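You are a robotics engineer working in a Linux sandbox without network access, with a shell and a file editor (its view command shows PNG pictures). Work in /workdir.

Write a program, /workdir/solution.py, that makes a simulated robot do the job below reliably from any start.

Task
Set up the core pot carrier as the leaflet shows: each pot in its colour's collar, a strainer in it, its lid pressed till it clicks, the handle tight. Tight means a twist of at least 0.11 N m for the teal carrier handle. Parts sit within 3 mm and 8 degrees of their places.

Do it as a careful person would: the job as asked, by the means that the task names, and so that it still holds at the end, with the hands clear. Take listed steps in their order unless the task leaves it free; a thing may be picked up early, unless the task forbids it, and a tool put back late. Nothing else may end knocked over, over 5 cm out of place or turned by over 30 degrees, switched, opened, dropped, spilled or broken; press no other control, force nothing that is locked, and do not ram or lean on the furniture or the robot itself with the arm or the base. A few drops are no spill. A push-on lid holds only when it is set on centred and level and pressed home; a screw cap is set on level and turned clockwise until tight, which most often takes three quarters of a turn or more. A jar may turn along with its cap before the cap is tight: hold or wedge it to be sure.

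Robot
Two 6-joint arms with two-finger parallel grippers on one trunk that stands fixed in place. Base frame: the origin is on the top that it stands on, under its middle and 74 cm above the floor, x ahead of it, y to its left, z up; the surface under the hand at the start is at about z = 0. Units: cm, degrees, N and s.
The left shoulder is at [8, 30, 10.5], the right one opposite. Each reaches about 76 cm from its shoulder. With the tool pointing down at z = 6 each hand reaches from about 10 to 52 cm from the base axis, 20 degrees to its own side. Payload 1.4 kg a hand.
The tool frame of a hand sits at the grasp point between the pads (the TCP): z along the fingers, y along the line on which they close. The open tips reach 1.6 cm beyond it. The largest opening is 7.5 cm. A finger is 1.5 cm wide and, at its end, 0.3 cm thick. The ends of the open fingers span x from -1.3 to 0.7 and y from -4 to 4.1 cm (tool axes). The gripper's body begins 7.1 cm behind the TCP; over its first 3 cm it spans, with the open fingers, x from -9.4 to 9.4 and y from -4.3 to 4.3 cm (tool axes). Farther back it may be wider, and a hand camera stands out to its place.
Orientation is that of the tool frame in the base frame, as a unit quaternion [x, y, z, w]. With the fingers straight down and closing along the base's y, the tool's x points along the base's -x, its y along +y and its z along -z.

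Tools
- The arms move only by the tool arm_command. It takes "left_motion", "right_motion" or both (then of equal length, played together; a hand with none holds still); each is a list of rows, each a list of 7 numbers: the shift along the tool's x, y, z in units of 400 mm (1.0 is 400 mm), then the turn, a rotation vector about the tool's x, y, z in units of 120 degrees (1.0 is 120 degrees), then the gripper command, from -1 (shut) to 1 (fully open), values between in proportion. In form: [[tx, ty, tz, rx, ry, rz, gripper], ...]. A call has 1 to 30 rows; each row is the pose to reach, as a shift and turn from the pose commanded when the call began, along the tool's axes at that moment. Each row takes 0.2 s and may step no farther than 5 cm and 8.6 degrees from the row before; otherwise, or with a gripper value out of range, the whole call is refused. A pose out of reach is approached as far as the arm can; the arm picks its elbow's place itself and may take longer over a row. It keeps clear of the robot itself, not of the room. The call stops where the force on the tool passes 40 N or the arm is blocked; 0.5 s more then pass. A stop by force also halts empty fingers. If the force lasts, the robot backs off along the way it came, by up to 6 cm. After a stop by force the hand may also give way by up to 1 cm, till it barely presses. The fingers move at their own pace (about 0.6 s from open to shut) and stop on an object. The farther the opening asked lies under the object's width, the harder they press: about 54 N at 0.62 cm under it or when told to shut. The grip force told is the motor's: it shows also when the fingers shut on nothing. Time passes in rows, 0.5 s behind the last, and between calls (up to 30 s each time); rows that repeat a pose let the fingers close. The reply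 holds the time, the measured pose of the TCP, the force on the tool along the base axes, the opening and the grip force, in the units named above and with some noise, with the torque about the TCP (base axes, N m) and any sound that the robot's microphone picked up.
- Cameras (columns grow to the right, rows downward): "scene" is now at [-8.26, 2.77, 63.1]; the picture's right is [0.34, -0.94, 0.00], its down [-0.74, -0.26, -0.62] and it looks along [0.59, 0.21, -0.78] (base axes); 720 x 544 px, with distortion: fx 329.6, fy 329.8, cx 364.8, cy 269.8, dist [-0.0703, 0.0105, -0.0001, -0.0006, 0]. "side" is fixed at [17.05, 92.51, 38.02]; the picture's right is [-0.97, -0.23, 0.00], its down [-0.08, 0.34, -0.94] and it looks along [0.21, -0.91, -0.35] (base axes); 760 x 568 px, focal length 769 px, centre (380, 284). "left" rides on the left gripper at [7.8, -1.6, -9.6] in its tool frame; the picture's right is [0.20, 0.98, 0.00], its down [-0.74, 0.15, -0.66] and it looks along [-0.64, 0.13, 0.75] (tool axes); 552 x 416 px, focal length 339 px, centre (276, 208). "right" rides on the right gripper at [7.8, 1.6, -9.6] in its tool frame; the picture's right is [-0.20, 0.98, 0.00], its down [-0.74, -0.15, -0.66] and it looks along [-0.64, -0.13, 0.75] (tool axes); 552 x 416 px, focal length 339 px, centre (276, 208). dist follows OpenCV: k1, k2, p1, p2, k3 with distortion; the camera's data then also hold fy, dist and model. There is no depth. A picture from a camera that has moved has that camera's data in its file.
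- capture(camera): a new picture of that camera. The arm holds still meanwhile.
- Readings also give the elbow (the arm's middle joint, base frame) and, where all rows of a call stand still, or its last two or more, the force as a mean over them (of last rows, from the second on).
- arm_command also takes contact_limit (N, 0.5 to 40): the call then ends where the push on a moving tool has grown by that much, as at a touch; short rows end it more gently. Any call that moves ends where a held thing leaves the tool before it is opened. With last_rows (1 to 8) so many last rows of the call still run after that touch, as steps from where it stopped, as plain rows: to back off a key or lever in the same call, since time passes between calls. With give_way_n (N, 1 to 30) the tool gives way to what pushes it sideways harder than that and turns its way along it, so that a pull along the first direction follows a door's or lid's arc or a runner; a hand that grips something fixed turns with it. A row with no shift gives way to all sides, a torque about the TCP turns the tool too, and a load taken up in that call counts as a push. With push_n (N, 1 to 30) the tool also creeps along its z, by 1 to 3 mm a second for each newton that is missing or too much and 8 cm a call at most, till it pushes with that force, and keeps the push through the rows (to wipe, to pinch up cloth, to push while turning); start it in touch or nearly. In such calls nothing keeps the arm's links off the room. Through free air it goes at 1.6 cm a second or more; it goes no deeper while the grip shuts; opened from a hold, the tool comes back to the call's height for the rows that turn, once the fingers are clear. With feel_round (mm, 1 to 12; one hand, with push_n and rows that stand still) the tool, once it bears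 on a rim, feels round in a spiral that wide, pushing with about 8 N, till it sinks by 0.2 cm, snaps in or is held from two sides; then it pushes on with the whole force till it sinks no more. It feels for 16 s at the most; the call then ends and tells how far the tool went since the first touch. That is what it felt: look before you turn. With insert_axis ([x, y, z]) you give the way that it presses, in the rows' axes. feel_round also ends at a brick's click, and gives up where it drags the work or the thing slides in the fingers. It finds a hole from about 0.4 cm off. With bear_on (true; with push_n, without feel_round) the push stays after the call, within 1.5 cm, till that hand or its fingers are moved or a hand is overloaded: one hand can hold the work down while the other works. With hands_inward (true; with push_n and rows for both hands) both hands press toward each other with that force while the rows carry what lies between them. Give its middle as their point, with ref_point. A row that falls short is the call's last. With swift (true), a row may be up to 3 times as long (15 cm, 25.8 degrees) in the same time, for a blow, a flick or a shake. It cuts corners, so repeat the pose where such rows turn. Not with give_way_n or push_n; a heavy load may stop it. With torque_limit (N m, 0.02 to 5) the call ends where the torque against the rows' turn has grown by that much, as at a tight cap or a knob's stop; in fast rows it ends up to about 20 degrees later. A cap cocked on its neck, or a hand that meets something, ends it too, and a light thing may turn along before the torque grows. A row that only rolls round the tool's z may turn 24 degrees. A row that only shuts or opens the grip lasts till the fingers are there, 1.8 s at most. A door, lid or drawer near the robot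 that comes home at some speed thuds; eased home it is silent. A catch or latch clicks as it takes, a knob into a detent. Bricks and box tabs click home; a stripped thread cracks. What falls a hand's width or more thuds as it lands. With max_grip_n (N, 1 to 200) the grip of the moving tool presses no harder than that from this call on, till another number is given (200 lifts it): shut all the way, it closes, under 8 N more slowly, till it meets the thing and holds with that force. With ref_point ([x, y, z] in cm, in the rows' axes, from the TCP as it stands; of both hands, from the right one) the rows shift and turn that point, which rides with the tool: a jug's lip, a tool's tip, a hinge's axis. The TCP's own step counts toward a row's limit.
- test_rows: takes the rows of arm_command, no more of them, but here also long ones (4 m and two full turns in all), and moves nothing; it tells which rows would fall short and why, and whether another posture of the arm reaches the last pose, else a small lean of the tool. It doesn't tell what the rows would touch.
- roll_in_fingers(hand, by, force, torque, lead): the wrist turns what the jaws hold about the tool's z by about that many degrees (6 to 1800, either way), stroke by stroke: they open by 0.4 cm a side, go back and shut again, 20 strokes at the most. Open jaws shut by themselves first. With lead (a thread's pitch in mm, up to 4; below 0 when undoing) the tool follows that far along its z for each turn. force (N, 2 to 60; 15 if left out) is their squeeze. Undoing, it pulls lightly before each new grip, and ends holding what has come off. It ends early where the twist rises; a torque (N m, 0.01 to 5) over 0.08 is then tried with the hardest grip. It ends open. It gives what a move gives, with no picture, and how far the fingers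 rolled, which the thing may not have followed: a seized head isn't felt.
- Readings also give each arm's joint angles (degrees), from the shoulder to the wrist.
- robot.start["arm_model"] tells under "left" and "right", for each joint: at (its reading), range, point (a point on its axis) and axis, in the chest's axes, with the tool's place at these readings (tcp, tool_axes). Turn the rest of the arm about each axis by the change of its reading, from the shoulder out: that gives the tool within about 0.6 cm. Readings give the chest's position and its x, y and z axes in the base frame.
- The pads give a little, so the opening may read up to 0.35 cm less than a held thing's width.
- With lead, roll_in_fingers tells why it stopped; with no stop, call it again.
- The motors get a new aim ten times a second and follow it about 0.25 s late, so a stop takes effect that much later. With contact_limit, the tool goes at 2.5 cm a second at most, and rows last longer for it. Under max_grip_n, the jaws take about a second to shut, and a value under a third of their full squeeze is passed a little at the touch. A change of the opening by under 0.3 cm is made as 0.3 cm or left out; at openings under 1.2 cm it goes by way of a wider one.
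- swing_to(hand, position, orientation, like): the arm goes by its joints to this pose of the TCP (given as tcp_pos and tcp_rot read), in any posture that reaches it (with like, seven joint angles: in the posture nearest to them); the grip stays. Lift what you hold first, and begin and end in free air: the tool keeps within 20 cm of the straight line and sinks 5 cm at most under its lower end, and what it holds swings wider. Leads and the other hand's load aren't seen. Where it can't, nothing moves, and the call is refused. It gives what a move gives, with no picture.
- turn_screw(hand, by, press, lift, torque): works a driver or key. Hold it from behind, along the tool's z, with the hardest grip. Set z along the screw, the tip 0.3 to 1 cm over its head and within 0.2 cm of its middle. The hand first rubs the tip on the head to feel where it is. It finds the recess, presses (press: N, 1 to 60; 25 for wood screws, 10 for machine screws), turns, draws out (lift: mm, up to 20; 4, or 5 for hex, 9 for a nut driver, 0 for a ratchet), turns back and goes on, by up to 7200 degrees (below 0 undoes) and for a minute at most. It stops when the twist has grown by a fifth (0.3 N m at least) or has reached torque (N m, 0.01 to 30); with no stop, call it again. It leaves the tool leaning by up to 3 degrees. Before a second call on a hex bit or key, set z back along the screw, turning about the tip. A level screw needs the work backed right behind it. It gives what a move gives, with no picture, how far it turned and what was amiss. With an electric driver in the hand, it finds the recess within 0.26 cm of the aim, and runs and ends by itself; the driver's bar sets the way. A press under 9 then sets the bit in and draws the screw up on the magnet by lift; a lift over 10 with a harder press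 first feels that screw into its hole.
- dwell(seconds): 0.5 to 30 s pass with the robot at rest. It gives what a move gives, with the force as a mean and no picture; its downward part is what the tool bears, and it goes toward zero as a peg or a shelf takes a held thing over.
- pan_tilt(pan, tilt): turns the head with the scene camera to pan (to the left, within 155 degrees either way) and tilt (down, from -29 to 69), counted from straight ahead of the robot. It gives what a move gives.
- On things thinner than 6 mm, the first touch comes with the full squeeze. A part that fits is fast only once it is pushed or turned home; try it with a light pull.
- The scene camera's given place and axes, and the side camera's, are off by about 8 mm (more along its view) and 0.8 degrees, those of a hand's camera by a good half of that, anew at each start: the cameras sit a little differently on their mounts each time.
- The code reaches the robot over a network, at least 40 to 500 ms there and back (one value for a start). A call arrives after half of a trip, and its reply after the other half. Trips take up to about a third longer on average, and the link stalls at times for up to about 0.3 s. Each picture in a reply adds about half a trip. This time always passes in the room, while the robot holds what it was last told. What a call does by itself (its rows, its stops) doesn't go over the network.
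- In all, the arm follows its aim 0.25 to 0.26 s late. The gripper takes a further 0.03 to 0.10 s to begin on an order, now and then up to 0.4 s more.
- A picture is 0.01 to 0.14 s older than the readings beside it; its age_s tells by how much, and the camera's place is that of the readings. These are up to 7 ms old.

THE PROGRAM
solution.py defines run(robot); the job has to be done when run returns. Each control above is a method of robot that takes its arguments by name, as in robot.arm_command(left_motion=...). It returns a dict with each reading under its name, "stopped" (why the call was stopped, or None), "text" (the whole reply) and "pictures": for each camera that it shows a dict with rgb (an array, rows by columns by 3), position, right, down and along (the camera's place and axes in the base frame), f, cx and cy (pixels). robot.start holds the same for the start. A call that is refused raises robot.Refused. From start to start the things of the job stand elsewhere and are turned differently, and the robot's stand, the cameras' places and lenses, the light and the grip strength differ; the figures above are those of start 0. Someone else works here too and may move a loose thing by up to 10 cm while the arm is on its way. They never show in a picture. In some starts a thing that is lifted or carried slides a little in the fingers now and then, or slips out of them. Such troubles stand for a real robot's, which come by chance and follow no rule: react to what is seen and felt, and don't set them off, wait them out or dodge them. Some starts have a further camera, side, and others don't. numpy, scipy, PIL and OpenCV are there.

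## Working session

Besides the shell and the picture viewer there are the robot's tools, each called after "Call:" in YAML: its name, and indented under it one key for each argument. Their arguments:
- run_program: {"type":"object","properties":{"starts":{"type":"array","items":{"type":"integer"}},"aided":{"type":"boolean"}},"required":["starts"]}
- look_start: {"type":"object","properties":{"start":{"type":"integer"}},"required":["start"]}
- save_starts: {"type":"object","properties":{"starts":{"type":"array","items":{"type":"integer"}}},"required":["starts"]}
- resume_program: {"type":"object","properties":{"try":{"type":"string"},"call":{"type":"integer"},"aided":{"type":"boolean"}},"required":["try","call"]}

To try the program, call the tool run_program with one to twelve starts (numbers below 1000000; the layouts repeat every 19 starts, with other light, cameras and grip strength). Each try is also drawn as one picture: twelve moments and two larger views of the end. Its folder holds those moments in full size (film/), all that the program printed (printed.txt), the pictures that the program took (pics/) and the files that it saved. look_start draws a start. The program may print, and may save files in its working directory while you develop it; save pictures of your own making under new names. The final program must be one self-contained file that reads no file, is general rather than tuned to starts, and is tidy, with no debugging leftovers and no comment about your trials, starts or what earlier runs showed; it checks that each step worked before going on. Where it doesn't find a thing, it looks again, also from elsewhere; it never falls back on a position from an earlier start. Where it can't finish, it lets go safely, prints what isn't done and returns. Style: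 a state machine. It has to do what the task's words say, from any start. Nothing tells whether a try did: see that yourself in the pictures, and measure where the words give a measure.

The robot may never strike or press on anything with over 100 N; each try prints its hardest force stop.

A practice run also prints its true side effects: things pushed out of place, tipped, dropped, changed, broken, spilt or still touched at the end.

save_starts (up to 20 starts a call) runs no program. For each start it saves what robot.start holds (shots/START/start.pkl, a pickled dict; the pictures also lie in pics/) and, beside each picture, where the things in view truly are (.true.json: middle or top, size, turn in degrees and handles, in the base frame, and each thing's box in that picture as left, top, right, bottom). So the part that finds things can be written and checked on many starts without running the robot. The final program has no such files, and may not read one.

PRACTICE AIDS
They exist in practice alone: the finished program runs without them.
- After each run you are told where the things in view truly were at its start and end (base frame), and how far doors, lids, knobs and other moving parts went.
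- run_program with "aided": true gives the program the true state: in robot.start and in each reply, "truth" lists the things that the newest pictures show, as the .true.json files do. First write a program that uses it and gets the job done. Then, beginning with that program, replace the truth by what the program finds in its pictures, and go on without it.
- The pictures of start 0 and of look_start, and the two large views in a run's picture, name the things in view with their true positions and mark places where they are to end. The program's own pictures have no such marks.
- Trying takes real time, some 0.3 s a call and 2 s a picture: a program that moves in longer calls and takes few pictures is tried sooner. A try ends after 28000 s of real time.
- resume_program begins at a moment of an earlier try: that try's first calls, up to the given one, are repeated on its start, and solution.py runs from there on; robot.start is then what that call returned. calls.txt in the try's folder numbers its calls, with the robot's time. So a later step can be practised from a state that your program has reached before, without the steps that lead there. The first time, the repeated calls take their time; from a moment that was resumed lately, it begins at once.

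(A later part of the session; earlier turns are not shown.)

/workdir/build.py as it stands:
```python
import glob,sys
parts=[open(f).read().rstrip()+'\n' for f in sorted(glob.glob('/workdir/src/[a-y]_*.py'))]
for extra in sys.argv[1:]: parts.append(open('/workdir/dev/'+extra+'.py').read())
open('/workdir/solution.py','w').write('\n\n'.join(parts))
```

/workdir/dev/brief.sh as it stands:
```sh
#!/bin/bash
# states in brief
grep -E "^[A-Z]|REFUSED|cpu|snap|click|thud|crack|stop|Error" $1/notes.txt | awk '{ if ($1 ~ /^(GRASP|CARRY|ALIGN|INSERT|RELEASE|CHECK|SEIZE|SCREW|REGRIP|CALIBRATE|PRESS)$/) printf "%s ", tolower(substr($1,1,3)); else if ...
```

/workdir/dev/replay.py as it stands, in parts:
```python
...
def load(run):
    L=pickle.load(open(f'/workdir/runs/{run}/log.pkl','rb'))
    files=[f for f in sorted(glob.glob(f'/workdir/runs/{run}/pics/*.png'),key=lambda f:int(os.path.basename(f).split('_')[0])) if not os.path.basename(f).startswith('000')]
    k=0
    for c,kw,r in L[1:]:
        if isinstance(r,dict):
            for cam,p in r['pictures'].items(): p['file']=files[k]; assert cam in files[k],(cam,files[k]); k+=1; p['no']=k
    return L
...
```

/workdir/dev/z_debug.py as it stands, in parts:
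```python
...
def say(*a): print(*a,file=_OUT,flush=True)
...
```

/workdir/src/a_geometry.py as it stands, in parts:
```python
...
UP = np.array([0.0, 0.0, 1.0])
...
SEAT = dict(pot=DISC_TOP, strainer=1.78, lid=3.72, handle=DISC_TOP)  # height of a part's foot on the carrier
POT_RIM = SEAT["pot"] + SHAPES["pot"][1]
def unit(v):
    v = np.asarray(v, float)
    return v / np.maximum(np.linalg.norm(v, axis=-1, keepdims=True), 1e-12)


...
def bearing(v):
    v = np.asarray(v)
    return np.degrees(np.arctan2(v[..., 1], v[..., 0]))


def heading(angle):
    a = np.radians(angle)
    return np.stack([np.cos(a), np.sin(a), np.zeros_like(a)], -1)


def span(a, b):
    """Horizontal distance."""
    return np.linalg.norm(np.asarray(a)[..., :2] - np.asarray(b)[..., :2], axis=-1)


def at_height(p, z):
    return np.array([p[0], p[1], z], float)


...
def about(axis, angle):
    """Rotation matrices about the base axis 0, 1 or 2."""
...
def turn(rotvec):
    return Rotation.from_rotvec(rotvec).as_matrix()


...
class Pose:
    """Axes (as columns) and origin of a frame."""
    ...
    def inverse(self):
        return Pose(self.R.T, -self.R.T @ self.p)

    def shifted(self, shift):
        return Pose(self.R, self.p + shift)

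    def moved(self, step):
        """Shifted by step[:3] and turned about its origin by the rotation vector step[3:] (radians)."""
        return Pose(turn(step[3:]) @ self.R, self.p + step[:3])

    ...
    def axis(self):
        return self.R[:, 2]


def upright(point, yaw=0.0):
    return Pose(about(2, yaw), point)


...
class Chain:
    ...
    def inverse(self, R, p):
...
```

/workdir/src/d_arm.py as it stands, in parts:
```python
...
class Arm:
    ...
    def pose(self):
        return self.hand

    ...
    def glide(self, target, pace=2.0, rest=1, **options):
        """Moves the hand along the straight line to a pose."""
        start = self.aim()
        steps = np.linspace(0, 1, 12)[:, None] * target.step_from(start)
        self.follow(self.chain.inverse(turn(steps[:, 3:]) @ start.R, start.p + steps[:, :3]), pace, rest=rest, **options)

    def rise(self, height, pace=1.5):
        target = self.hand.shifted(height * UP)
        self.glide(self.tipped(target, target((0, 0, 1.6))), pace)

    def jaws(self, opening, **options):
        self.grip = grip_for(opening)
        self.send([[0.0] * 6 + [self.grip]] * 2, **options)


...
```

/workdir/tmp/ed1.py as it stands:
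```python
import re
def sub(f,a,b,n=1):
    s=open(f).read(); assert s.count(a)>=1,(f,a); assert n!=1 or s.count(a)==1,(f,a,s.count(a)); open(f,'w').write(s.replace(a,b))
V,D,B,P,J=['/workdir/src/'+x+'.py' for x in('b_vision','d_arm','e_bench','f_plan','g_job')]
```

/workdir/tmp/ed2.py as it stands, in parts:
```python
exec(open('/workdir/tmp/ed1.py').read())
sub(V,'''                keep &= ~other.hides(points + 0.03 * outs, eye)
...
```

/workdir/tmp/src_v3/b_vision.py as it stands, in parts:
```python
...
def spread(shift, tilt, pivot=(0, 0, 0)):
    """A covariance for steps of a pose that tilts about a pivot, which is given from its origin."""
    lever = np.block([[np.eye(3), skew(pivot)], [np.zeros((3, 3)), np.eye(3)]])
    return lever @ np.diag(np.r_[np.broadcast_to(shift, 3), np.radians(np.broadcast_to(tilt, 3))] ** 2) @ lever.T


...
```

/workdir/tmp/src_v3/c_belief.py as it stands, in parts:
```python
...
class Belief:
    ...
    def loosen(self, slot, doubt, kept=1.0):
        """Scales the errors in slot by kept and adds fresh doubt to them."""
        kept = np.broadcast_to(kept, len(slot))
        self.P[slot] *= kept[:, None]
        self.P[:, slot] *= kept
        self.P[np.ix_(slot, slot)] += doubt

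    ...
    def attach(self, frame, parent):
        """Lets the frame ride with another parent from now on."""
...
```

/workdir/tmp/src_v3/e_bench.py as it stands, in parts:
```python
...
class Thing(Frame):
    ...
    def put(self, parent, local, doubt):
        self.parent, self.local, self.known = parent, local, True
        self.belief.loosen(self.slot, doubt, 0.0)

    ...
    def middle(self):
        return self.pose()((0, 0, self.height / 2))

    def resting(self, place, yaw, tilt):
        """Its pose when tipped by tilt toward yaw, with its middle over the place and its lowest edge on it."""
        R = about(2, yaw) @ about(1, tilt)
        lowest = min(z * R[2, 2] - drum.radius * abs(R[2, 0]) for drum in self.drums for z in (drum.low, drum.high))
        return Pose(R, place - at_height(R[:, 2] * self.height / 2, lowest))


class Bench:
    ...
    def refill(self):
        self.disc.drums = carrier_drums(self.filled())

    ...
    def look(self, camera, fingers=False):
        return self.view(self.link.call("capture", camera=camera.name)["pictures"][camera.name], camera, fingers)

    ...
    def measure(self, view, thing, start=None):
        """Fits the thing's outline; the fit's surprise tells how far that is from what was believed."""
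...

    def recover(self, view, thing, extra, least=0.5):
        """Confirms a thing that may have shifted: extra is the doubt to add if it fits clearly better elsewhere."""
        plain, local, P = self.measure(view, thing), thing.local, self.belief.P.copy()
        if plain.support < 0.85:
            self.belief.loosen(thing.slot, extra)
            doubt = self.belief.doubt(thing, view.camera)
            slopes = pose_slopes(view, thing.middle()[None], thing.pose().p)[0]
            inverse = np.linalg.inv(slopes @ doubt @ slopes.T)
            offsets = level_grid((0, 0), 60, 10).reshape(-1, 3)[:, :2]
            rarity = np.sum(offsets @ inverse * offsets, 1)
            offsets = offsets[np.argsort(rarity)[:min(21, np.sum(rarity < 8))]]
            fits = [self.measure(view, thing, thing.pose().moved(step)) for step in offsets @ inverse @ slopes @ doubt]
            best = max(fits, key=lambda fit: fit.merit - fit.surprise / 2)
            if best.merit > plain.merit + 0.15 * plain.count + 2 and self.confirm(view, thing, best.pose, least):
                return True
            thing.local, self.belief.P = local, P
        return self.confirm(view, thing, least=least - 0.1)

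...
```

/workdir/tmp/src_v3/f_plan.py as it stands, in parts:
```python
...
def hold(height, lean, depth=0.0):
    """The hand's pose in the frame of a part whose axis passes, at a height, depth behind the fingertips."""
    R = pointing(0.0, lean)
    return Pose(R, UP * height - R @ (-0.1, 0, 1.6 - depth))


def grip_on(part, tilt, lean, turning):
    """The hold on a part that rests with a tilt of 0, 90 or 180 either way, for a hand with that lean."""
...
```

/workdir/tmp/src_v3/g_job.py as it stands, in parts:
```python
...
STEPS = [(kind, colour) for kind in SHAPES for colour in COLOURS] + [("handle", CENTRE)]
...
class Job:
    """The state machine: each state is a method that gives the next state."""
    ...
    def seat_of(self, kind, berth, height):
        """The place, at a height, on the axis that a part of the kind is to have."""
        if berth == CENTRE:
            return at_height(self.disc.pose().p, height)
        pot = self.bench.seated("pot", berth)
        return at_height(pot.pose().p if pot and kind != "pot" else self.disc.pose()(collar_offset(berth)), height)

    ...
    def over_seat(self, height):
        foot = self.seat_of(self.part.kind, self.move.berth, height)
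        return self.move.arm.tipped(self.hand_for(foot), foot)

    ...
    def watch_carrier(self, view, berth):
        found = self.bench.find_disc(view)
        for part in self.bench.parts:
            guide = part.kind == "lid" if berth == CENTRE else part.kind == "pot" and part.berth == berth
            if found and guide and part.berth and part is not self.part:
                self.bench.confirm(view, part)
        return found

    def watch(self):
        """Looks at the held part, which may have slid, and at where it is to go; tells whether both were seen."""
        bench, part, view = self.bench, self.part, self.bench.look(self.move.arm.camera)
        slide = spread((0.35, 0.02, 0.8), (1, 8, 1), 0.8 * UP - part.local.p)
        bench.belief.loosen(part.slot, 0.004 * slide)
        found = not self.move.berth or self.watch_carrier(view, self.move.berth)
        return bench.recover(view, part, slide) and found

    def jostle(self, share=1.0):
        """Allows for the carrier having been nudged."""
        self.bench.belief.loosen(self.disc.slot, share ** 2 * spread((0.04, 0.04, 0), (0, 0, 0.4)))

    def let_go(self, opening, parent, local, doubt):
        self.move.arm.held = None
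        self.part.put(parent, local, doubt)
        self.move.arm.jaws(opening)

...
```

```bash
cd /workdir && grep -h TRIAL runs/016_start0/notes.txt | cut -c1-200; echo; grep -h TRIAL runs/016_start2/notes.txt | cut -c1-200; bash dev/brief.sh runs/016_start0 | cut -c1-700 | head -12; grep -A2 "^CHOOSE" runs/016_start0/notes.txt | head -0; grep "base" runs/016_start0/notes.txt | tail -2
```

```text
TRIAL (0.12, 0, 0) miss [-0.11  0.06  0.27] tilt 0.3 -> True z 3.85 tilt 0.5 off 0.05 [([34.4, 8.8, 4.8], 0, [3.9, 5.7])] pic 31
TRIAL (0.12, 0, 0) miss [-0.03 -0.06  0.13] tilt 0.0 -> True z 3.84 tilt 0.3 off 0.03 [([34.4, 8.8, 4.8], 0, [3.9, 5.7])] pic 38
TRIAL (0.12, 0.1, 0) miss [ 0.03 -0.01  0.19] tilt 0.1 -> True z 3.88 tilt 0.4 off 0.03 [([34.4, 8.8, 4.8], 0, [3.9, 5.7])] pic 44
TRIAL (0.12, -0.1, 0) miss [0.   0.02 0.11] tilt 0.2 -> True z 3.80 tilt 0.2 off 0.02 [([34.3, 8.8, 4.8], 0, [3.9, 5.7])] pic 49
TRIAL (0.12, 0, 0.1) miss [-0.03  0.02  0.2 ] tilt 0.0 -> True z 3.79 tilt 0.3 off 0.02 [([34.3, 8.8, 4.8], 0, [3.9, 5.7])] pic 56
TRIAL (0.12, 0, -0.1) miss [-0.09 -0.02  0.2 ] tilt 0.2 -> True z 3.75 tilt 0.4 off 0.03 [([34.3, 8.9, 4.8], 0, [3.9, 5.7])] pic 61
TRIAL (0.3, 0, 0) miss [ 0.04 -0.    0.28] tilt 0.0 -> True z 4.00 tilt 14.2 off 0.07 [([34.0, 8.9, 5.2], 20, [3.4, 6.9])] pic 66
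TRIAL (0.3, 0.1, 0) miss [ 0.02 -0.01  0.26] tilt 0.2 -> True z 3.79 tilt 0.7 off 0.06 [([34.4, 8.9, 4.8], 0, [3.9, 5.7])] pic 72
TRIAL (0.3, -0.1, 0) miss [-0.08  0.01  0.37] tilt 0.2 -> True z 3.76 tilt 0.7 off 0.01 [([34.3, 8.8, 4.8], 0, [3.9, 5.7])] pic 78
TRIAL (0.3, 0, 0.1) miss [-0.03  0.13  0.38] tilt 0.1 -> True z 3.74 tilt 0.6 off 0.03 [([34.3, 8.9, 4.8], 0, [3.9, 5.7])] pic 83
TRIAL (0.3, 0, -0.1) miss [-0.05 -0.11  0.35] tilt 0.1 -> True z 4.05 tilt 14.9 off 0.12 [([34.1, 8.6, 5.2], 24, [3.6, 6.8])] pic 88
TRIAL (0.12, 0.2, 0) miss [-0.01 -0.03  0.49] tilt 0.4 -> True z 3.81 tilt 1.2 off 0.13 [([34.4, 8.9, 4.8], 0, [3.9, 5.7])] pic 96
TRIAL (0.12, -0.2, 0) miss [-0.23  0.    0.27] tilt 0.3 -> True z 3.86 tilt 9.3 off 0.36 [([34.5, 8.3, 5.2], 29, [3.1, 7.2])] pic 103
TRIAL (0.12, 0, 0.2) miss [-0.1   0.11  0.3 ] tilt 0.4 -> True z 3.85 tilt 0.4 off 0.09 [] pic 126
TRIAL (0.12, 0, -0.2) miss [-0.07 -0.1   0.29] tilt 0.2 -> True z 4.23 tilt 20.0 off 0.13 [] pic 131
TRIAL (0.3, 0.2, 0) miss [ 0.03 -0.06  0.25] tilt 0.2 -> True z 3.82 tilt 0.2 off 0.01 [] pic 148
TRIAL (0.3, -0.2, 0) miss [-0.22 -0.03  0.33] tilt 0.3 -> True z 3.86 tilt 0.3 off 0.02 [] pic 155
TRIAL (0.3, 0, 0.2) miss [-0.04  0.06  0.25] tilt 0.1 -> True z 3.86 tilt 0.2 off 0.04 [] pic 160
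TRIAL (0.3, 0, -0.2) miss [-0.01 -0.2   0.35] tilt 0.2 -> True z 4.27 tilt 23.0 off 0.07 [] pic 165
TRIAL (0.12, 0.3, 0) miss [0.25 0.   0.17] tilt 0.1 -> True z 3.93 tilt 0.4 off 0.04 [([34.4, 8.8, 4.8], 0, [3.9, 5.7])] pic 182
TRIAL (0.12, -0.3, 0) miss [-0.4  -0.02  0.09] tilt 0.1 -> True z 3.82 tilt 0.4 off 0.07 [([34.4, 8.8, 4.8], 0, [3.9, 5.7])] pic 188
TRIAL (0.12, 0, 0.3) miss [-0.08  0.06  0.25] tilt 0.2 -> True z 3.86 tilt 0.3 off 0.05 [([34.4, 8.8, 4.8], 0, [3.9, 5.7])] pic 193
TRIAL (0.12, 0, -0.3) miss [-0.05 -0.19  0.15] tilt 0.3 -> True z 3.81 tilt 0.3 off 0.06 [([34.3, 8.9, 4.8], 0, [3.9, 5.7])] pic 200

TRIAL (0.12, 0, 0) miss [-0.11  0.05  0.35] tilt 0.5 -> True z 3.88 tilt 0.1 off 0.03 [([29.2, -3.1, 4.8], 0, [3.9, 5.7])] pic 30
TRIAL (0.12, 0, 0) miss [0.04 0.01 0.12] tilt 0.2 -> True z 3.84 tilt 0.1 off 0.03 [([29.2, -3.1, 4.8], 0, [3.9, 5.7])] pic 37
TRIAL (0.12, 0.1, 0) miss [0.16 0.06 0.08] tilt 0.1 -> True z 3.95 tilt 0.3 off 0.07 [([29.3, -3.1, 4.8], 0, [3.9, 5.7])] pic 42
TRIAL (0.12, -0.1, 0) miss [-0.14  0.05  0.36] tilt 0.2 -> True z 3.91 tilt 0.4 off 0.05 [([29.3, -3.1, 4.8], 0, [3.9, 5.7])] pic 47
TRIAL (0.12, 0, 0.1) miss [0.08 0.12 0.18] tilt 0.2 -> True z 3.86 tilt 0.3 off 0.04 [([29.2, -3.1, 4.8], 0, [3.9, 5.7])] pic 54
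TRIAL (0.12, 0, -0.1) miss [ 0.   -0.07  0.16] tilt 0.1 -> True z 3.90 tilt 0.3 off 0.07 [([29.2, -3.0, 4.8], 0, [3.9, 5.7])] pic 61
TRIAL (0.3, 0, 0) miss [0.02 0.04 0.28] tilt 0.2 -> True z 3.81 tilt 0.2 off 0.05 [([29.2, -3.2, 4.8], 0, [3.9, 5.7])] pic 66
TRIAL (0.3, 0.1, 0) miss [0.06 0.11 0.21] tilt 0.1 -> True z 3.98 tilt 0.6 off 0.09 [([29.4, -3.1, 4.8], 0, [3.9, 5.7])] pic 73
TRIAL (0.3, -0.1, 0) miss [-0.16  0.07  0.37] tilt 0.1 -> True z 4.20 tilt 22.4 off 0.28 [([29.2, -2.8, 5.2], 23, [3.7, 6.8])] pic 80
TRIAL (0.3, 0, 0.1) miss [-0.06  0.06  0.39] tilt 0.2 -> True z 4.13 tilt 21.4 off 0.16 [([28.9, -3.1, 5.2], 22, [3.3, 7.0])] pic 103
TRIAL (0.3, 0, -0.1) miss [0.18 0.05 0.7 ] tilt 0.0 -> True z 3.86 tilt 0.4 off 0.01 [([29.0, -3.4, 5.2], 22, [3.5, 6.9])] pic 110
TRIAL (0.12, 0.2, 0) miss [0.19 0.03 0.14] tilt 4.8 -> True z 4.40 tilt 15.4 off 0.25 [([28.9, -3.3, 5.2], 24, [3.4, 7.1])] pic 115
TRIAL (0.12, -0.2, 0) miss [-0.09  0.05  0.19] tilt 3.4 -> True z 3.84 tilt 0.6 off 0.07 [([29.3, -3.2, 4.8], 0, [3.9, 5.7])] pic 122
TRIAL (0.12, 0, 0.2) miss [0.01 0.3  0.05] tilt 0.0 -> True z 3.96 tilt 0.4 off 0.08 [([29.3, -3.1, 4.8], 0, [3.9, 5.7])] pic 127
TRIAL (0.12, 0, -0.2) miss [0.03 0.02 0.37] tilt 0.2 -> True z 3.98 tilt 2.0 off 0.08 [([28.9, -3.2, 5.2], 22, [3.5, 6.9])] pic 132
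TRIAL (0.3, 0.2, 0) miss [0.24 0.03 0.13] tilt 4.3 -> True z 3.98 tilt 11.2 off 0.37 [([28.7, -3.4, 5.2], 28, [3.5, 6.9])] pic 139
TRIAL (0.3, -0.2, 0) miss [-0.2  -0.05  0.29] tilt 7.9 -> True z 3.78 tilt 0.2 off 0.02 [([29.2, -3.1, 4.8], 0, [3.9, 5.7])] pic 146
TRIAL (0.3, 0, 0.2) miss [-0.    0.14  0.38] tilt 0.2 -> True z 3.90 tilt 0.5 off 0.08 [([29.3, -3.1, 4.8], 0, [3.9, 5.7])] pic 153
TRIAL (0.3, 0, -0.2) miss [0.01 0.02 0.28] tilt 0.1 -> True z 3.87 tilt 0.4 off 0.05 [([29.2, -3.1, 4.8], 0, [3.9, 5.7])] pic 160
TRIAL (0.12, 0.3, 0) miss [0.3  0.06 0.06] tilt 0.1 -> True z 4.03 tilt 0.4 off 0.07 [([29.3, -3.0, 4.8], 0, [3.9, 5.7])] pic 166
TRIAL (0.12, -0.3, 0) miss [-0.21  0.03  0.  ] tilt 0.2 -> True z 3.83 tilt 0.3 off 0.04 [([29.2, -3.1, 4.8], 0, [3.9, 5.7])] pic 173
TRIAL (0.12, 0, 0.3) miss [-0.12  0.13  0.29] tilt 0.5 -> True z 3.89 tilt 0.3 off 0.04 [([29.3, -3.1, 4.8], 0, [3.9, 5.7])] pic 180
TRIAL (0.12, 0, -0.3) miss [-0.16 -0.02  0.33] tilt 0.7 -> True z 3.85 tilt 0.3 off 0.05 [([29.2, -3.1, 4.8], 0, [3.9, 5.7])] pic 185
SURVEY t0 None |    cpu 3.3 | cal cal cal cal cal cal 
t46 red pot right -> red cost 1.4 | gra car ali ins rel che 
t75 strainer left -> red cost 0.7 | gra car ali ins rel che 
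t106 lid left -> red cost 0.8 | gra car ali TRIAL (0.12, 0, 0) miss [-0.11  0.06  0.27] tilt 0.3 -> True z 3.85 tilt 0.5 off 0.05 [([34.4, 8.8, 4.8], 0, [3.9, 5.7])] pic | ali TRIAL (0.12, 0, 0) miss [-0.03 -0.06  0.13] tilt 0.0 -> True z 3.84 tilt 0.3 off 0.03 [([34.4, 8.8, 4.8], 0, [3.9, 5.7])] pic | ali TRIAL (0.12, 0.1, 0) miss [ 0.03 -0.01  0.19] tilt 0.1 -> True z 3.88 tilt 0.4 off 0.03 [([34.4, 8.8, 4.8], 0, [3.9, 5.7])] p | ali TRIAL (0.12, -0.1, 0) miss [0.   0.02 0.11] tilt 0.2 -> True z 3.80 tilt 0.2 off 0.02 [([34.3, 8.8, 4.8], 0, [3.9, 5.7])] pic | ali TRIAL (0.12, 0, 0.1) miss [-0.03  0.02  0.2 ] tilt 0.0 -> True z 3.79 tilt 0.3 off 0.02 [([34.3, 8.8, 4.8], 0, [3.9, 5.7])] p | 
t388 lid left -> red cost 0.8 | gra car ali TRIAL (0.12, 0, 0.2) miss [-0.1   0.11  0.3 ] tilt 0.4 -> True z 3.85 tilt 0.4 off 0.09 [] pic 126 | ali TRIAL (0.12, 0, -0.2) miss [-0.07 -0.1   0.29] tilt 0.2 -> True z 4.23 tilt 20.0 off 0.13 [] pic 131 | ali car car car car ali TRIAL (0.3, 0.2, 0) miss [ 0.03 -0.06  0.25] tilt 0.2 -> True z 3.82 tilt 0.2 off 0.01 [] pic 148 | ali TRIAL (0.3, -0.2, 0) miss [-0.22 -0.03  0.33] tilt 0.3 -> True z 3.86 tilt 0.3 off 0.02 [] pic 155 | ali TRIAL (0.3, 0, 0.2) miss [-0.04  0.06  0.25] tilt 0.1 -> True z 3.86 tilt 0.2 off 0.04 [] pic 160 | ali TRIAL (0.3, 0, -0.2) miss [-0.01 -0.2   0.35] tilt 0.2 -> True z 4.27 tilt 23.0 off 0.07 [] pic 165 | ali car  
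t559 lid left -> [17.57  2.47  2.54] cost 8.2 | 
t563 lid left -> red cost 0.8 | gra car ali TRIAL (0.12, 0.3, 0) miss [0.25 0.   0.17] tilt 0.1 -> True z 3.93 tilt 0.4 off 0.04 [([34.4, 8.8, 4.8], 0, [3.9, 5.7])] pic  | ali TRIAL (0.12, -0.3, 0) miss [-0.4  -0.02  0.09] tilt 0.1 -> True z 3.82 tilt 0.4 off 0.07 [([34.4, 8.8, 4.8], 0, [3.9, 5.7])]  | ali TRIAL (0.12, 0, 0.3) miss [-0.08  0.06  0.25] tilt 0.2 -> True z 3.86 tilt 0.3 off 0.05 [([34.4, 8.8, 4.8], 0, [3.9, 5.7])] p | ali TRIAL (0.12, 0, -0.3) miss [-0.05 -0.19  0.15] tilt 0.3 -> True z 3.81 tilt 0.3 off 0.06 [([34.3, 8.9, 4.8], 0, [3.9, 5.7])]  | ali END t646 | 
    left [-0.17  0.36  0.2   1.99  0.3  -3.01] [0.1  0.11 0.44 1.79] base [ 1.36  0.56  0.4   0.18 -0.92] [0.34 0.57 0.89 0.8  0.27 0.41] mount [-0.32 -0.03 -0.12] 3
    right [-0.3  -0.69  0.81  1.75 -2.68  0.57] [0.09 0.14 0.54 1.01] base [ 1.54 -0.62 -0.01  0.33 -0.8 ] [0.29 0.59 0.88 0.85 0.23 0.36] mount [-0.42 -0.24  0.78] 3
```

```bash
cd /workdir && awk '/TRIAL \(0.12, -0.2, 0\)/{f=1} f&&n++<95' runs/016_start0/notes.txt | cut -c1-210
```

```text
TRIAL (0.12, -0.2, 0) miss [-0.23  0.    0.27] tilt 0.3 -> True z 3.86 tilt 9.3 off 0.36 [([34.5, 8.3, 5.2], 29, [3.1, 7.2])] pic 103
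  #263 t312.8 arm l n4 [34.44  8.6   6.14] F [-0.2  1.7  0.2] Tz -0.02 w 4.51 g 0.1   
  #264 t314.3 arm l n2 [34.43  8.51  6.04] F [ 1.4 -0.3  1.8] Tz -0.04 w 3.96 g 13.4   
  #265 t315.7 arm l n3 [34.46  8.55  8.09] F [ 0.5  0.3 -1.7] Tz 0.03 w 3.96 g 13.6   
  #266 pic 104 left
      ok  disc sup 0.95/338 chi 0 step [-0.03 -0.01  0.02] [ 0.  -0.  -0.1] at [37.05 13.81 -0.01] tilt 0.0
      BAD red pot sup 0.32/57 chi 2 step [ 0.02  0.01 -0.02] [-0.6  0.1 -0. ] at [34.49  8.78  1.34] tilt 0.7 loc [5.64 0.01 1.35]
      BAD lid sup 0.25/51 chi 1 step [ 0.16 -0.09 -0.27] [0.5 0.5 0. ] at [34.69  8.41  5.9 ] tilt 7.3 loc [-0.22  0.    2.19] miss [ 0.2  -0.38]
ALIGN t316 lid
  #267 t317.6 arm l n3 [34.53  8.79  7.86] F [-2.3  0.9 -1. ] Tz 0.01 w 3.96 g 13.8   
  #268 pic 105 left
      ok  disc sup 0.93/327 chi 7 step [-0.09  0.13  0.03] [0.2 0.1 0. ] at [37.03 13.84 -0.01] tilt 0.0
      BAD red pot sup 0.20/35 chi 0 step [-0.01  0.01  0.03] [-0.2 -0.3 -0. ] at [34.46  8.81  1.34] tilt 0.7 loc [5.64 0.01 1.35]
      BAD lid sup 0.37/53 chi 1 step [ 0.26 -0.2  -0.54] [-0.1 -0.2 -0. ] at [34.53  8.75  5.68] tilt 0.1 loc [-0.21  0.    2.19] miss [ 0.07 -0.06]
      BAD lid sup 0.23/52 chi 1 step [ 0.14 -0.07 -0.28] [ 0. -0.  0.] at [34.53  8.75  5.68] tilt 0.1 loc [-0.21  0.    2.19] miss [ 0.07 -0.06]
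  #269 t319.5 arm l n3 [34.55  8.68  9.73] F [ 0.1 -0.2 -0.5] Tz 0.01 w 3.96 g 14.3   
CARRY t320 lid
  #270 t323.3 arm l n15 [34.42  8.9   9.4 ] F [ 1.5 -1.7 -0.3] Tz 0.0 w 3.96 g 14.1   
  #271 pic 106 left
      ok  disc sup 0.96/287 chi 1 step [0.08 0.08 0.02] [ 0.1 -0.1  0.2] at [37.05 13.85 -0.01] tilt 0.0
      BAD red pot sup 0.35/53 chi 1 step [-0.04 -0.07  0.2 ] [0.4 0.  0. ] at [34.49  8.83  1.34] tilt 0.7 loc [5.64 0.01 1.35]
      BAD lid sup 0.36/44 chi 2 step [0.23 0.17 1.  ] [-1.4  1.1  0. ] at [34.35  8.82  7.19] tilt 0.2 loc [-0.21  0.    2.19] miss [-0.14 -0.01]
      BAD lid sup 0.20/51 chi 0 step [ 0.06  0.09 -0.18] [-0.2  0.2  0. ] at [34.35  8.82  7.19] tilt 0.2 loc [-0.21  0.    2.19] miss [-0.14 -0.01]
  #272 t327.3 arm l n13 [26.9  17.75 14.95] F [ 1.5 -0.6  1.1] Tz 0.02 w 3.96 g 13.9   
  #273 pic 107 left
CARRY t327 lid
  #274 t331.2 arm l n13 [34.68  8.61  9.39] F [-1.4  0.9 -0.8] Tz -0.02 w 3.96 g 13.7   
  #275 pic 108 left
      ok  disc sup 0.96/290 chi 1 step [ 0.01  0.09 -0.05] [0.1 0.1 0.1] at [37.04 13.88 -0.01] tilt 0.0
      BAD red pot sup 0.38/51 chi 1 step [-0.04 -0.07  0.19] [ 0.4  0.1 -0. ] at [34.48  8.85  1.34] tilt 0.7 loc [5.64 0.01 1.35]
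      BAD lid sup 0.26/52 chi 1 step [ 0.12  0.14 -0.34] [0.  0.1 0. ] at [34.62  8.52  7.21] tilt 0.4 loc [-0.21  0.    2.19] miss [ 0.14 -0.33]
  #276 t335.2 arm l n13 [26.81 17.87 15.12] F [1.4 0.6 0.3] Tz 0.01 w 3.96 g 13.3   
  #277 pic 109 left
  #278 t340.1 arm l n18 [16.11 57.2  19.45] F [1.3 1.7 0.2] Tz 0.03 w 3.96 g 13.1   
  #279 t341.4 pan r n0 [ 34.33 -38.54  20.05] F [ 0.3 -0.6  0.9] Tz -0.03 w 3.91 g 0.1   
  #280 t342.6 dwe r n0 [ 34.34 -38.54  20.05] F [-0.3 -0.3 -0.6] Tz -0.05 w 3.91 g 0.0   
  #281 pic 110 scene
CARRY t343 lid
  #282 t348.6 arm l n19 [34.47  8.71  9.75] F [-3.7  2.  -1.4] Tz -0.04 w 3.96 g 12.9   
  #283 pic 111 left
      ok  disc sup 0.94/301 chi 1 step [-0.03 -0.06 -0.02] [ 0.   0.  -0.1] at [37.03 13.84 -0.01] tilt 0.0
      ok  red pot sup 0.54/55 chi 4 step [-0.02 -0.1   0.24] [ 0.6 -0.8  0.1] at [34.49  8.81  1.33] tilt 0.6 loc [5.64 0.03 1.34]
      BAD lid sup 0.45/41 chi 2 step [0.26 0.2  0.75] [ 5.7 -7.2 -0. ] at [34.51  8.78  7.57] tilt 0.2 loc [-0.21  0.    2.19] miss [ 0.02 -0.03]
      BAD lid sup 0.24/51 chi 1 step [ 0.12  0.14 -0.21] [0.1 0.  0. ] at [34.51  8.78  7.57] tilt 0.2 loc [-0.21  0.    2.19] miss [ 0.02 -0.03]
  #284 t352.6 arm l n13 [26.96 17.73 14.9 ] F [ 1.  -1.   0.7] Tz 0.04 w 3.96 g 13.6   
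  #285 pic 112 left
  #286 t357.4 arm l n18 [16.03 57.28 19.83] F [-0.2 -0.8 -1.6] Tz -0.03 w 3.96 g 13.9   
  #287 t358.7 pan r n0 [ 34.34 -38.55  20.06] F [0.2 0.3 0.3] Tz 0.0 w 3.91 g 0.0   
  #288 t359.9 dwe r n0 [ 34.34 -38.55  20.06] F [-0.6  0.5 -0.4] Tz -0.04 w 3.91 g 0.1   
  #289 pic 113 scene
CARRY t360 lid
  #290 t365.9 arm l n19 [34.72  8.75  9.51] F [-0.8  0.2 -0.8] Tz -0.04 w 3.96 g 13.3   
  #291 pic 114 left
      ok  disc sup 0.96/306 chi 0 step [-0.04  0.01 -0.01] [ 0.1  0.  -0. ] at [37.03 13.83 -0.01] tilt 0.0
      ok  red pot sup 0.55/57 chi 3 step [-0.03 -0.11  0.29] [ 0.1 -0.7  0.1] at [34.5   8.79  1.33] tilt 0.5 loc [5.64 0.04 1.34]
      BAD lid sup 0.40/51 chi 3 step [ 0.18  0.22 -0.44] [-0.3  0.6  0. ] at [34.7   8.73  7.31] tilt 0.2 loc [-0.2   0.    2.19] miss [ 0.21 -0.06]
  #292 t369.9 arm l n13 [26.86 17.54 15.03] F [ 0.1 -0.1  1.5] Tz 0.04 w 3.96 g 13.4   
  #293 pic 115 left
  #294 t374.8 arm l n18 [15.89 57.16 19.58] F [0.4 2.5 1.3] Tz 0.03 w 3.96 g 13.1   
  #295 t376.0 pan r n0 [ 34.34 -38.57  20.05] F [ 0.3  0.  -0.4] Tz -0.04 w 3.91 g 0.0   
  #296 t377.3 dwe r n0 [ 34.34 -38.57  20.05] F [0.4 0.  0.5] Tz 0.02 w 3.91 g 0.1   
  #297 pic 116 scene
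CARRY t377 lid
PUT_AWAY t377 lid
SET_DOWN t377 lid
  #298 t380.9 arm l n6 [16.95 58.9   6.25] F [-1.6 -4.5 -1.3] Tz -0.07 w 3.96 g 12.4   
  #299 pic 117 left
      BAD lid sup 0.30/51 chi 3 step [ 0.04  0.24 -0.37] [-1.6  0.8  0. ] at [16.94 58.89  4.07] tilt 0.2 loc [-0.2   0.    2.18]
  #300 t383.2 arm l n5 [17.01 58.8   3.02] F [-0.1 -0.9 -1. ] Tz 0.01 w 3.96 g 13.0   
  #301 pic 118 left
      BAD lid sup 0.30/51 chi 2 step [ 0.04  0.2  -0.32] [-1.1  0.5  0. ] at [16.93 58.76  0.86] tilt 0.1 loc [-0.2   0.    2.18]
  #302 t385.3 arm l n4 [16.97 58.66  2.57] F [-0.3  0.4  3.1] Tz -0.02 w 3.94 g 12.8   
  #303 t386.7 arm l n2 [16.97 58.64  2.47] F [-1.3 -0.6  1.1] Tz 0.02 w 5.54 g 0.1   
  #304 t388.2 arm l n4 [16.92 58.63  6.5 ] F [-1.6 -4.4 -1.9] Tz 0.0 w 5.54 g 0.1   
  #305 pic 119 left
      ok  lid sup 0.84/71 chi 2 step [ 0.04  0.2  -0.22] [ 0.2 -0.1 -0. ] at [16.97 58.71 -0.  ] tilt 0.0
CHOOSE t388 lid
APPROACH t388 lid left -> red cost 0.8 take [ 20.  -1. 114. 169.  -0.  -0.] lean 12 leave [-38.  16. 103. 169.   1.   2.]
  #306 t391.5 arm l n10 [31.05 38.82  6.72] F [-1.8 -0.5 -1.2] Tz 0.01 w 5.54 g 0.1   
  #307 pic 120 left
      ok  lid sup 0.95/77 chi 2 step [-0.03 -0.03 -0.1 ] [ 0.  -0.1 -0. ] at [31.24 39.1   0.37] tilt 0.0
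GRASP t392 lid
  #308 t393.9 arm l n5 [30.76 38.99  2.54] F [-0.3  0.   0.8] Tz 0.04 w 5.54 g 0.1   
  #309 pic 121 left
      ok  lid sup 0.94/81 chi 5 step [ 0.04  0.13 -0.02] [-0.  -0.2  0.1] at [31.2  39.1   0.37] tilt 0.0
  #310 t396.7 arm l n2 [30.66 38.97  2.34] F [-0.1 -0.2  0.1] Tz 0.0 w 3.67 g 10.2   
  #311 t398.3 arm l n4 [30.62 38.99  6.24] F [ 0.3 -0.1 -0.7] Tz 0.03 w 3.67 g 11.1   
CARRY t398 lid
  #312 t401.3 arm l n11 [34.08  9.13  9.24] F [ 1.1 -0.7  0.3] Tz 0.02 w 3.67 g 10.9   
  #313 pic 122 left
      ok  disc sup 0.95/358 chi 1 step [-0.03 -0.09 -0.01] [-0.   0.  -0.2] at [37.01 13.79 -0.01] tilt 0.0
      BAD red pot sup 0.34/79 chi 2 step [-0.1   0.06  0.17] [-0.6  0.1  0. ] at [34.48  8.75  1.33] tilt 0.5 loc [5.64 0.04 1.34]
      ok  lid sup 0.99/45 chi 1 step [ 0.1  -0.07 -0.11] [-0.3 -0.   0. ] at [34.58  8.82  7.25] tilt 0.2 loc [-0.14 -0.01  2.05] miss [0.1  0.08]
ALIGN t401 lid
  #314 t403.3 arm l n4 [34.04  9.15  7.54] F [ 1.5 -0.2 -0.7] Tz -0.01 w 3.67 g 10.7   
```

```bash
cd /workdir && cat > dev/sh.py <<'E'
# python sh.py RUN out cols scale pic pic ... (optionally crop=x0,y0,x1,y1)
import sys,glob,cv2,numpy as np,os
run,out,cols,sc=sys.argv[1],sys.argv[2],int(sys.argv[3]),float(sys.argv[4]); crop=None; ims=[]
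files=[f for f in sorted(glob.glob(f'/workdir/runs/{run}/pics/*.png'),key=lambda f:int(os.path.basename(f).split('_')[0])) if not os.path.basename(f).startswith('000')]
for a in sys.argv[5:]:
    if a.startswith('crop='): crop=list(map(int,a[5:].split(','))); continue
    im=cv2.resize(cv2.imread(files[int(a)-1]),(552,416))
    if crop: im=im[crop[1]:crop[3],crop[0]:crop[2]]
    im=cv2.resize(im,None,fx=sc,fy=sc,interpolation=cv2.INTER_CUBIC); cv2.putText(im,a,(4,16),0,0.55,(0,0,255),2); ims.append(im)
while len(ims)%cols: ims.append(ims[0]*0)
cv2.imwrite(out,np.vstack([np.hstack(ims[i:i+cols]) for i in range(0,len(ims),cols)]))
E
python dev/sh.py 016_start0 tmp/a.png 4 1.3 crop=160,110,400,330 61 66 88 102 103 104 105 106 131 132 165 166
```

```text
(no output)
```

View /workdir/tmp/a.png

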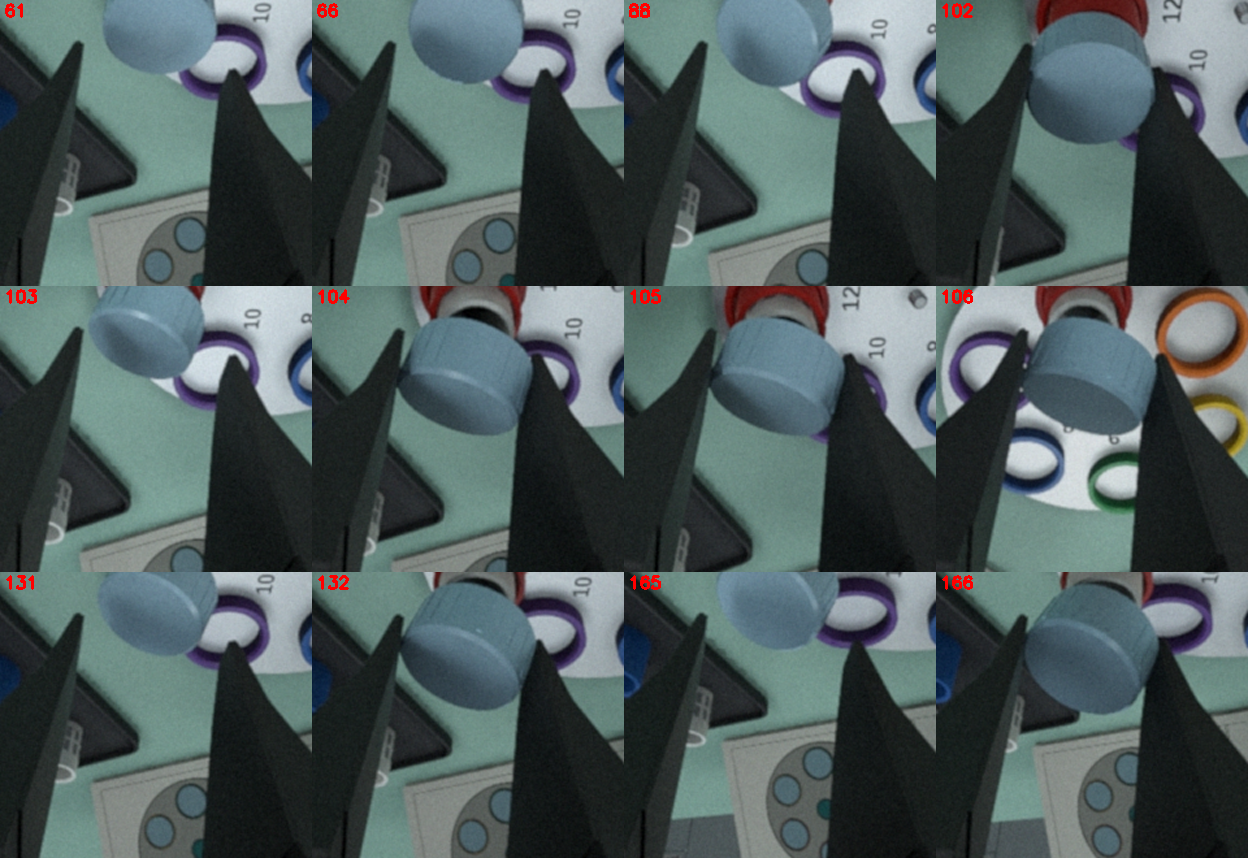

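```bash
cd /workdir && python - <<'E'
exec(open('/workdir/tmp/ed1.py').read())
sub(B,'''    def recover(self, view, thing, extra, least=0.5):
        """Confirms a thing that may have shifted: extra is the doubt to add if it fits clearly better elsewhere."""''',
'''    def recover(self, view, thing, extra, least=0.5, guesses=()):
        """Confirms a thing that may have shifted: extra is the doubt to add if it fits clearly better elsewhere."""''')
sub(B,'''            fits = [self.measure(view, thing, thing.pose().moved(step)) for step in offsets @ inverse @ slopes @ doubt]
''','''            starts = [thing.pose().moved(step) for step in offsets @ inverse @ slopes @ doubt] + list(guesses)
            fits = [self.measure(view, thing, start) for start in starts]
''')
sub(B,'''    def resting(self, place, yaw, tilt):''','''    def cocked(self):
        """The poses in which a lid hangs aslant on its pot's rim."""
        tips = [turn(np.radians(23) * heading(yaw + 90)) @ self.pose().R for yaw in np.arange(0.0, 360, 30)]
        return [Pose(R, at_height(self.pose().p + 0.9 * R[:, 2], 5.2) - R[:, 2] * self.height / 2) for R in tips]

    def resting(self, place, yaw, tilt):''')
E
cat > dev/p5.py <<'E'
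STEPS[:]=[('pot','red'),('strainer','red'),('lid','red')]
_choose=Job.choose
def _ch(self):
    # only the red pot
    for p in self.bench.parts:
        if p.kind=='pot' and p.colour!='red': p.stuck=50
    return _choose(self)
Job.choose=_ch
_insert=Job.insert
TR=[(-0.12,0,0),(-0.12,0.15,0),(-0.12,-0.15,0),(-0.12,0,0.15),(-0.12,0,-0.15),(-0.12,0.25,0.15),(-0.12,-0.25,-0.15),(-0.12,0,0)]+[(0.5,0.2*np.cos(a),0.2*np.sin(a)) for a in np.arange(14)*2.3]
NUD=[0]
def _see(self,tag):
    part,arm,b=self.part,self.move.arm,self.bench
    local=upright(at_height(self.disc.pose().inverse()(self.seat_of('lid','red',0)),SEAT['lid']+0.1))
    part.put(self.disc,local,spread((0.06,0.06,0.15),1))
    v=b.look(arm.camera); self.watch_carrier(v,'red'); ok=b.recover(v,part,spread((0.4,0.4,0.5),(15,15,1)),guesses=part.cocked())
    tr=[(t['centre'],t['tilt']) for t in _S['truth'] if ('lid' in t['name'] or 'red' in t['name']) and span(t['centre'],part.pose().p)<2]
    say('TRIAL',tag,'->',ok,'%.2f'%_S['fit'].support,'mid',part.middle(),'tilt %.1f to %.0f'%(part.tilt,bearing(part.pose().axis)),tr,'pic',_S['pic'])
def _ins_(self):
    part,arm,b=self.part,self.move.arm,self.bench
    if part.kind!='lid': return _insert(self)
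    if not TR: return None
    h,dx,dy=TR.pop(0)
    g=self.over_seat(POT_RIM+h); x=unit(at_height(g.R[:,0],0)); y=unit(at_height(g.R[:,1],0))
    arm.glide(g.shifted(dx*x+dy*y),0.4)
    self.watch(); m=part.pose().p-self.seat_of('lid','red',POT_RIM); m=np.array([m@x,m@y,m[2]]); t0=part.tilt; F=arm.force[2]
    R0=self.move.leave.part.R
    local=upright(at_height(self.disc.pose().inverse()(self.seat_of('lid','red',0)),SEAT['lid']+0.1))
    part.berth='red'; b.refill(); self.let_go(2*part.radius+0.7,self.disc,local,spread((0.06,0.06,0.3),2))
    arm.rise(3.5); _see(self,'%.2f %.2f %.2f miss %s tilt %.1f F %.1f'%(h,dx,dy,m,t0,F))
    for k in range(3):
        if part.tilt<8: break
        off=(0.9,0.0,0.5)[NUD[0]%3]; NUD[0]+=1
        top=Pose(R0,self.seat_of('lid','red',5.65)-off*heading(bearing(part.pose().axis)))@hold(0,12)
        arm.glide(top.shifted(2.2*UP),1.0,opening=0.0,rest=3); arm.glide(top,0.25); F=arm.force.copy(); z=arm.hand.p-top.p
        arm.rise(3.5); arm.jaws(4.6); self.jostle(2); _see(self,'    nudge %.1f F %s at %s'%(off,F,z))
    frame=Pose(R0,part.middle()-part.height/2*UP)
    arm.glide(frame@grip_on(part,0,12,False),1.0); arm.jaws(0,max_grip_n=14)
    b.belief.attach(part,arm); part.berth=None; b.refill()
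    slope = np.degrees(np.arctan2(part.local.axis[0], part.local.axis[2]))
    part.local = Pose(about(1, slope), part.local.p * (1, 0, 1))
    b.belief.loosen(part.slot, spread(0.02, (0.3, 0.7, 0.3)), (1, 0, 1, 0, 1, 0)); arm.held=part
    arm.rise(2.2); self.jostle(); self.watch(); self.move.tries=0
    return self.align
Job.insert=_ins_
E
python build.py z_debug p5 && python -c "import solution"
```

```text
(no output)
```

Call:
run_program:
  starts: [0,2,8]
  aided: true

```text
start 0: the program ran to its end; ended at 530 s after 382 calls; force stops 0; side effects: none; picture: runs/017_start0/film.png
truly, at the start (base frame, cm): carrier disc middle [36.9, 13.8, 1.1], turned 153.0 degrees; red core pot middle [37.8, -11.0, 1.9], turned -90.0 degrees; white core strainer middle [44.5, -11.0, 2.2], turned -90.0 degrees; orange core pot middle [37.8, 45.8, 1.9], turned -90.0 degrees; white core strainer middle [44.5, 45.8, 2.2], turned -90.0 degrees; yellow core pot middle [37.8, 32.2, 1.9], turned -90.0 degrees; white core strainer middle [44.5, 32.2, 2.2], turned -90.0 degrees; green core pot middle [37.8, -17.8, 1.9], turned -90.0 degrees; white core strainer middle [44.5, -17.8, 2.2], turned -90.0 degrees; blue core pot middle [37.8, -4.2, 1.9], turned -90.0 degrees; white core strainer middle [44.5, -4.2, 2.2], turned -90.0 degrees; purple core pot middle [37.8, 39.0, 1.9], turned -90.0 degrees; white core strainer middle [44.5, 39.0, 2.2], turned -90.0 degrees; pale blue pot lid middle [31.1, -11.0, 1.3], turned -90.0 degrees; pale blue pot lid middle [31.1, 45.8, 1.3], turned -90.0 degrees; pale blue pot lid middle [31.1, 32.2, 1.3], turned -90.0 degrees
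truly, at the end (base frame, cm): carrier disc middle [36.9, 13.8, 1.1], turned 153.0 degrees; red core pot middle [34.1, 8.4, 3.3], turned -73.0 degrees; white core strainer middle [44.5, -11.0, 2.2], turned -90.0 degrees; orange core pot middle [37.8, 45.8, 1.9], turned -90.0 degrees; white core strainer middle [44.5, 45.8, 2.2], turned -90.0 degrees; yellow core pot middle [43.8, 34.8, 1.9], turned -94.0 degrees; white core strainer middle [33.9, 8.1, 3.8], turned -145.0 degrees; green core pot middle [37.8, -17.8, 1.9], turned -90.0 degrees; white core strainer middle [44.5, -17.8, 2.2], turned -90.0 degrees; blue core pot middle [37.8, -4.2, 1.9], turned -90.0 degrees; white core strainer middle [44.5, -4.2, 2.2], turned -90.0 degrees; purple core pot middle [37.8, 39.0, 1.9], turned -90.0 degrees; white core strainer middle [44.5, 39.0, 2.2], turned -90.0 degrees; pale blue pot lid middle [31.1, -11.0, 1.3], turned -90.0 degrees; pale blue pot lid middle [31.1, 45.8, 1.3], turned -90.0 degrees; pale blue pot lid middle [33.0, 7.1, 5.0], turned -162.0 degrees
Not done: lid (red)

start 2: the program ran to its end; ended at 355 s after 310 calls; force stops 0; side effects: none; picture: runs/017_start2/film.png
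truly, at the start (base frame, cm): carrier disc middle [33.1, -7.2, 1.1], turned 42.0 degrees; red core pot middle [55.7, -23.5, 1.9], turned -45.0 degrees; white core strainer middle [60.5, -18.7, 2.2], turned -45.0 degrees; orange core pot middle [17.1, 18.4, 1.9], turned -45.0 degrees; white core strainer middle [21.8, 23.2, 2.2], turned -45.0 degrees; yellow core pot middle [26.7, 8.8, 1.9], turned -45.0 degrees; white core strainer middle [31.4, 13.5, 2.2], turned -45.0 degrees; green core pot middle [60.5, -28.3, 1.9], turned -45.0 degrees; white core strainer middle [65.3, -23.5, 2.2], turned -45.0 degrees; blue core pot middle [50.9, -18.7, 1.9], turned -45.0 degrees; white core strainer middle [55.6, -13.9, 2.2], turned -45.0 degrees; purple core pot middle [21.9, 13.6, 1.9], turned -45.0 degrees; white core strainer middle [26.6, 18.3, 2.2], turned -45.0 degrees; pale blue pot lid middle [51.0, -28.2, 1.3], turned -45.0 degrees; pale blue pot lid middle [12.3, 13.7, 1.3], turned -45.0 degrees; pale blue pot lid middle [22.0, 4.1, 1.3], turned -45.0 degrees
truly, at the end (base frame, cm): carrier disc middle [33.1, -7.2, 1.1], turned 42.0 degrees; red core pot middle [35.0, -20.7, 1.5], turned -25.0 degrees; white core strainer middle [60.5, -18.7, 2.2], turned -45.0 degrees; orange core pot middle [17.1, 18.4, 1.9], turned -45.0 degrees; white core strainer middle [21.8, 23.2, 2.2], turned -45.0 degrees; yellow core pot middle [26.7, 8.8, 1.9], turned -45.0 degrees; white core strainer middle [34.9, -20.7, 2.2], turned -87.0 degrees; green core pot middle [60.5, -28.3, 1.9], turned -45.0 degrees; white core strainer middle [65.3, -23.5, 2.2], turned -45.0 degrees; blue core pot middle [50.9, -18.7, 1.9], turned -45.0 degrees; white core strainer middle [55.6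, -13.9, 2.2], turned -45.0 degrees; purple core pot middle [21.9, 13.6, 1.9], turned -45.0 degrees; white core strainer middle [26.6, 18.3, 2.2], turned -45.0 degrees; pale blue pot lid middle [51.0, -28.2, 1.3], turned -45.0 degrees; pale blue pot lid middle [12.3, 13.7, 1.3], turned -45.0 degrees; pale blue pot lid middle [19.5, -7.8, 0.9], turned -137.0 degrees
Not done: lid (red)

start 8: the program ran to its end; ended at 647 s after 556 calls; force stops 0; side effects: cc lid is still touched; picture: runs/017_start8/film.png
truly, at the start (base frame, cm): carrier disc middle [21.1, -23.9, 1.1], turned 89.0 degrees; red core pot middle [32.8, -46.0, 1.9], turned -90.0 degrees; white core strainer middle [39.5, -46.0, 2.2], turned -90.0 degrees; orange core pot middle [33.1, 10.3, 1.9], turned -82.0 degrees; white core strainer middle [39.8, 11.2, 2.2], turned -82.0 degrees; yellow core pot middle [35.1, -3.2, 1.9], turned -82.0 degrees; white core strainer middle [41.7, -2.2, 2.2], turned -82.0 degrees; green core pot middle [32.8, -52.8, 1.9], turned -90.0 degrees; white core strainer middle [39.5, -52.8, 2.2], turned -90.0 degrees; blue core pot middle [32.8, -39.2, 1.9], turned -90.0 degrees; white core strainer middle [39.5, -39.2, 2.2], turned -90.0 degrees; purple core pot middle [34.1, 3.6, 1.9], turned -82.0 degrees; white core strainer middle [40.7, 4.5, 2.2], turned -82.0 degrees; pale blue pot lid middle [26.1, -46.0, 1.3], turned -90.0 degrees; pale blue pot lid middle [26.5, 9.3, 1.3], turned -82.0 degrees; pale blue pot lid middle [28.4, -4.1, 1.3], turned -82.0 degrees
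truly, at the end (base frame, cm): carrier disc middle [21.1, -23.9, 1.1], turned 89.0 degrees; red core pot middle [15.5, -23.8, 2.8], turned -54.0 degrees; white core strainer middle [39.5, -46.0, 2.2], turned -90.0 degrees; orange core pot middle [33.1, 10.3, 1.9], turned -82.0 degrees; white core strainer middle [39.8, 11.2, 2.2], turned -82.0 degrees; yellow core pot middle [35.1, -3.2, 1.9], turned -82.0 degrees; white core strainer middle [41.7, -2.2, 2.2], turned -82.0 degrees; green core pot middle [32.8, -52.8, 1.9], turned -90.0 degrees; white core strainer middle [39.5, -52.8, 2.2], turned -90.0 degrees; blue core pot middle [32.8, -39.2, 1.9], turned -90.0 degrees; white core strainer middle [15.4, -23.9, 3.5], turned -76.0 degrees; purple core pot middle [34.1, 3.6, 1.9], turned -82.0 degrees; white core strainer middle [40.7, 4.5, 2.2], turned -82.0 degrees; pale blue pot lid middle [35.4, -30.7, 0.9], turned -29.0 degrees; pale blue pot lid middle [26.5, 9.3, 1.3], turned -82.0 degrees; pale blue pot lid middle [28.4, -4.1, 1.3], turned -82.0 degrees
Not done: lid (red)
```

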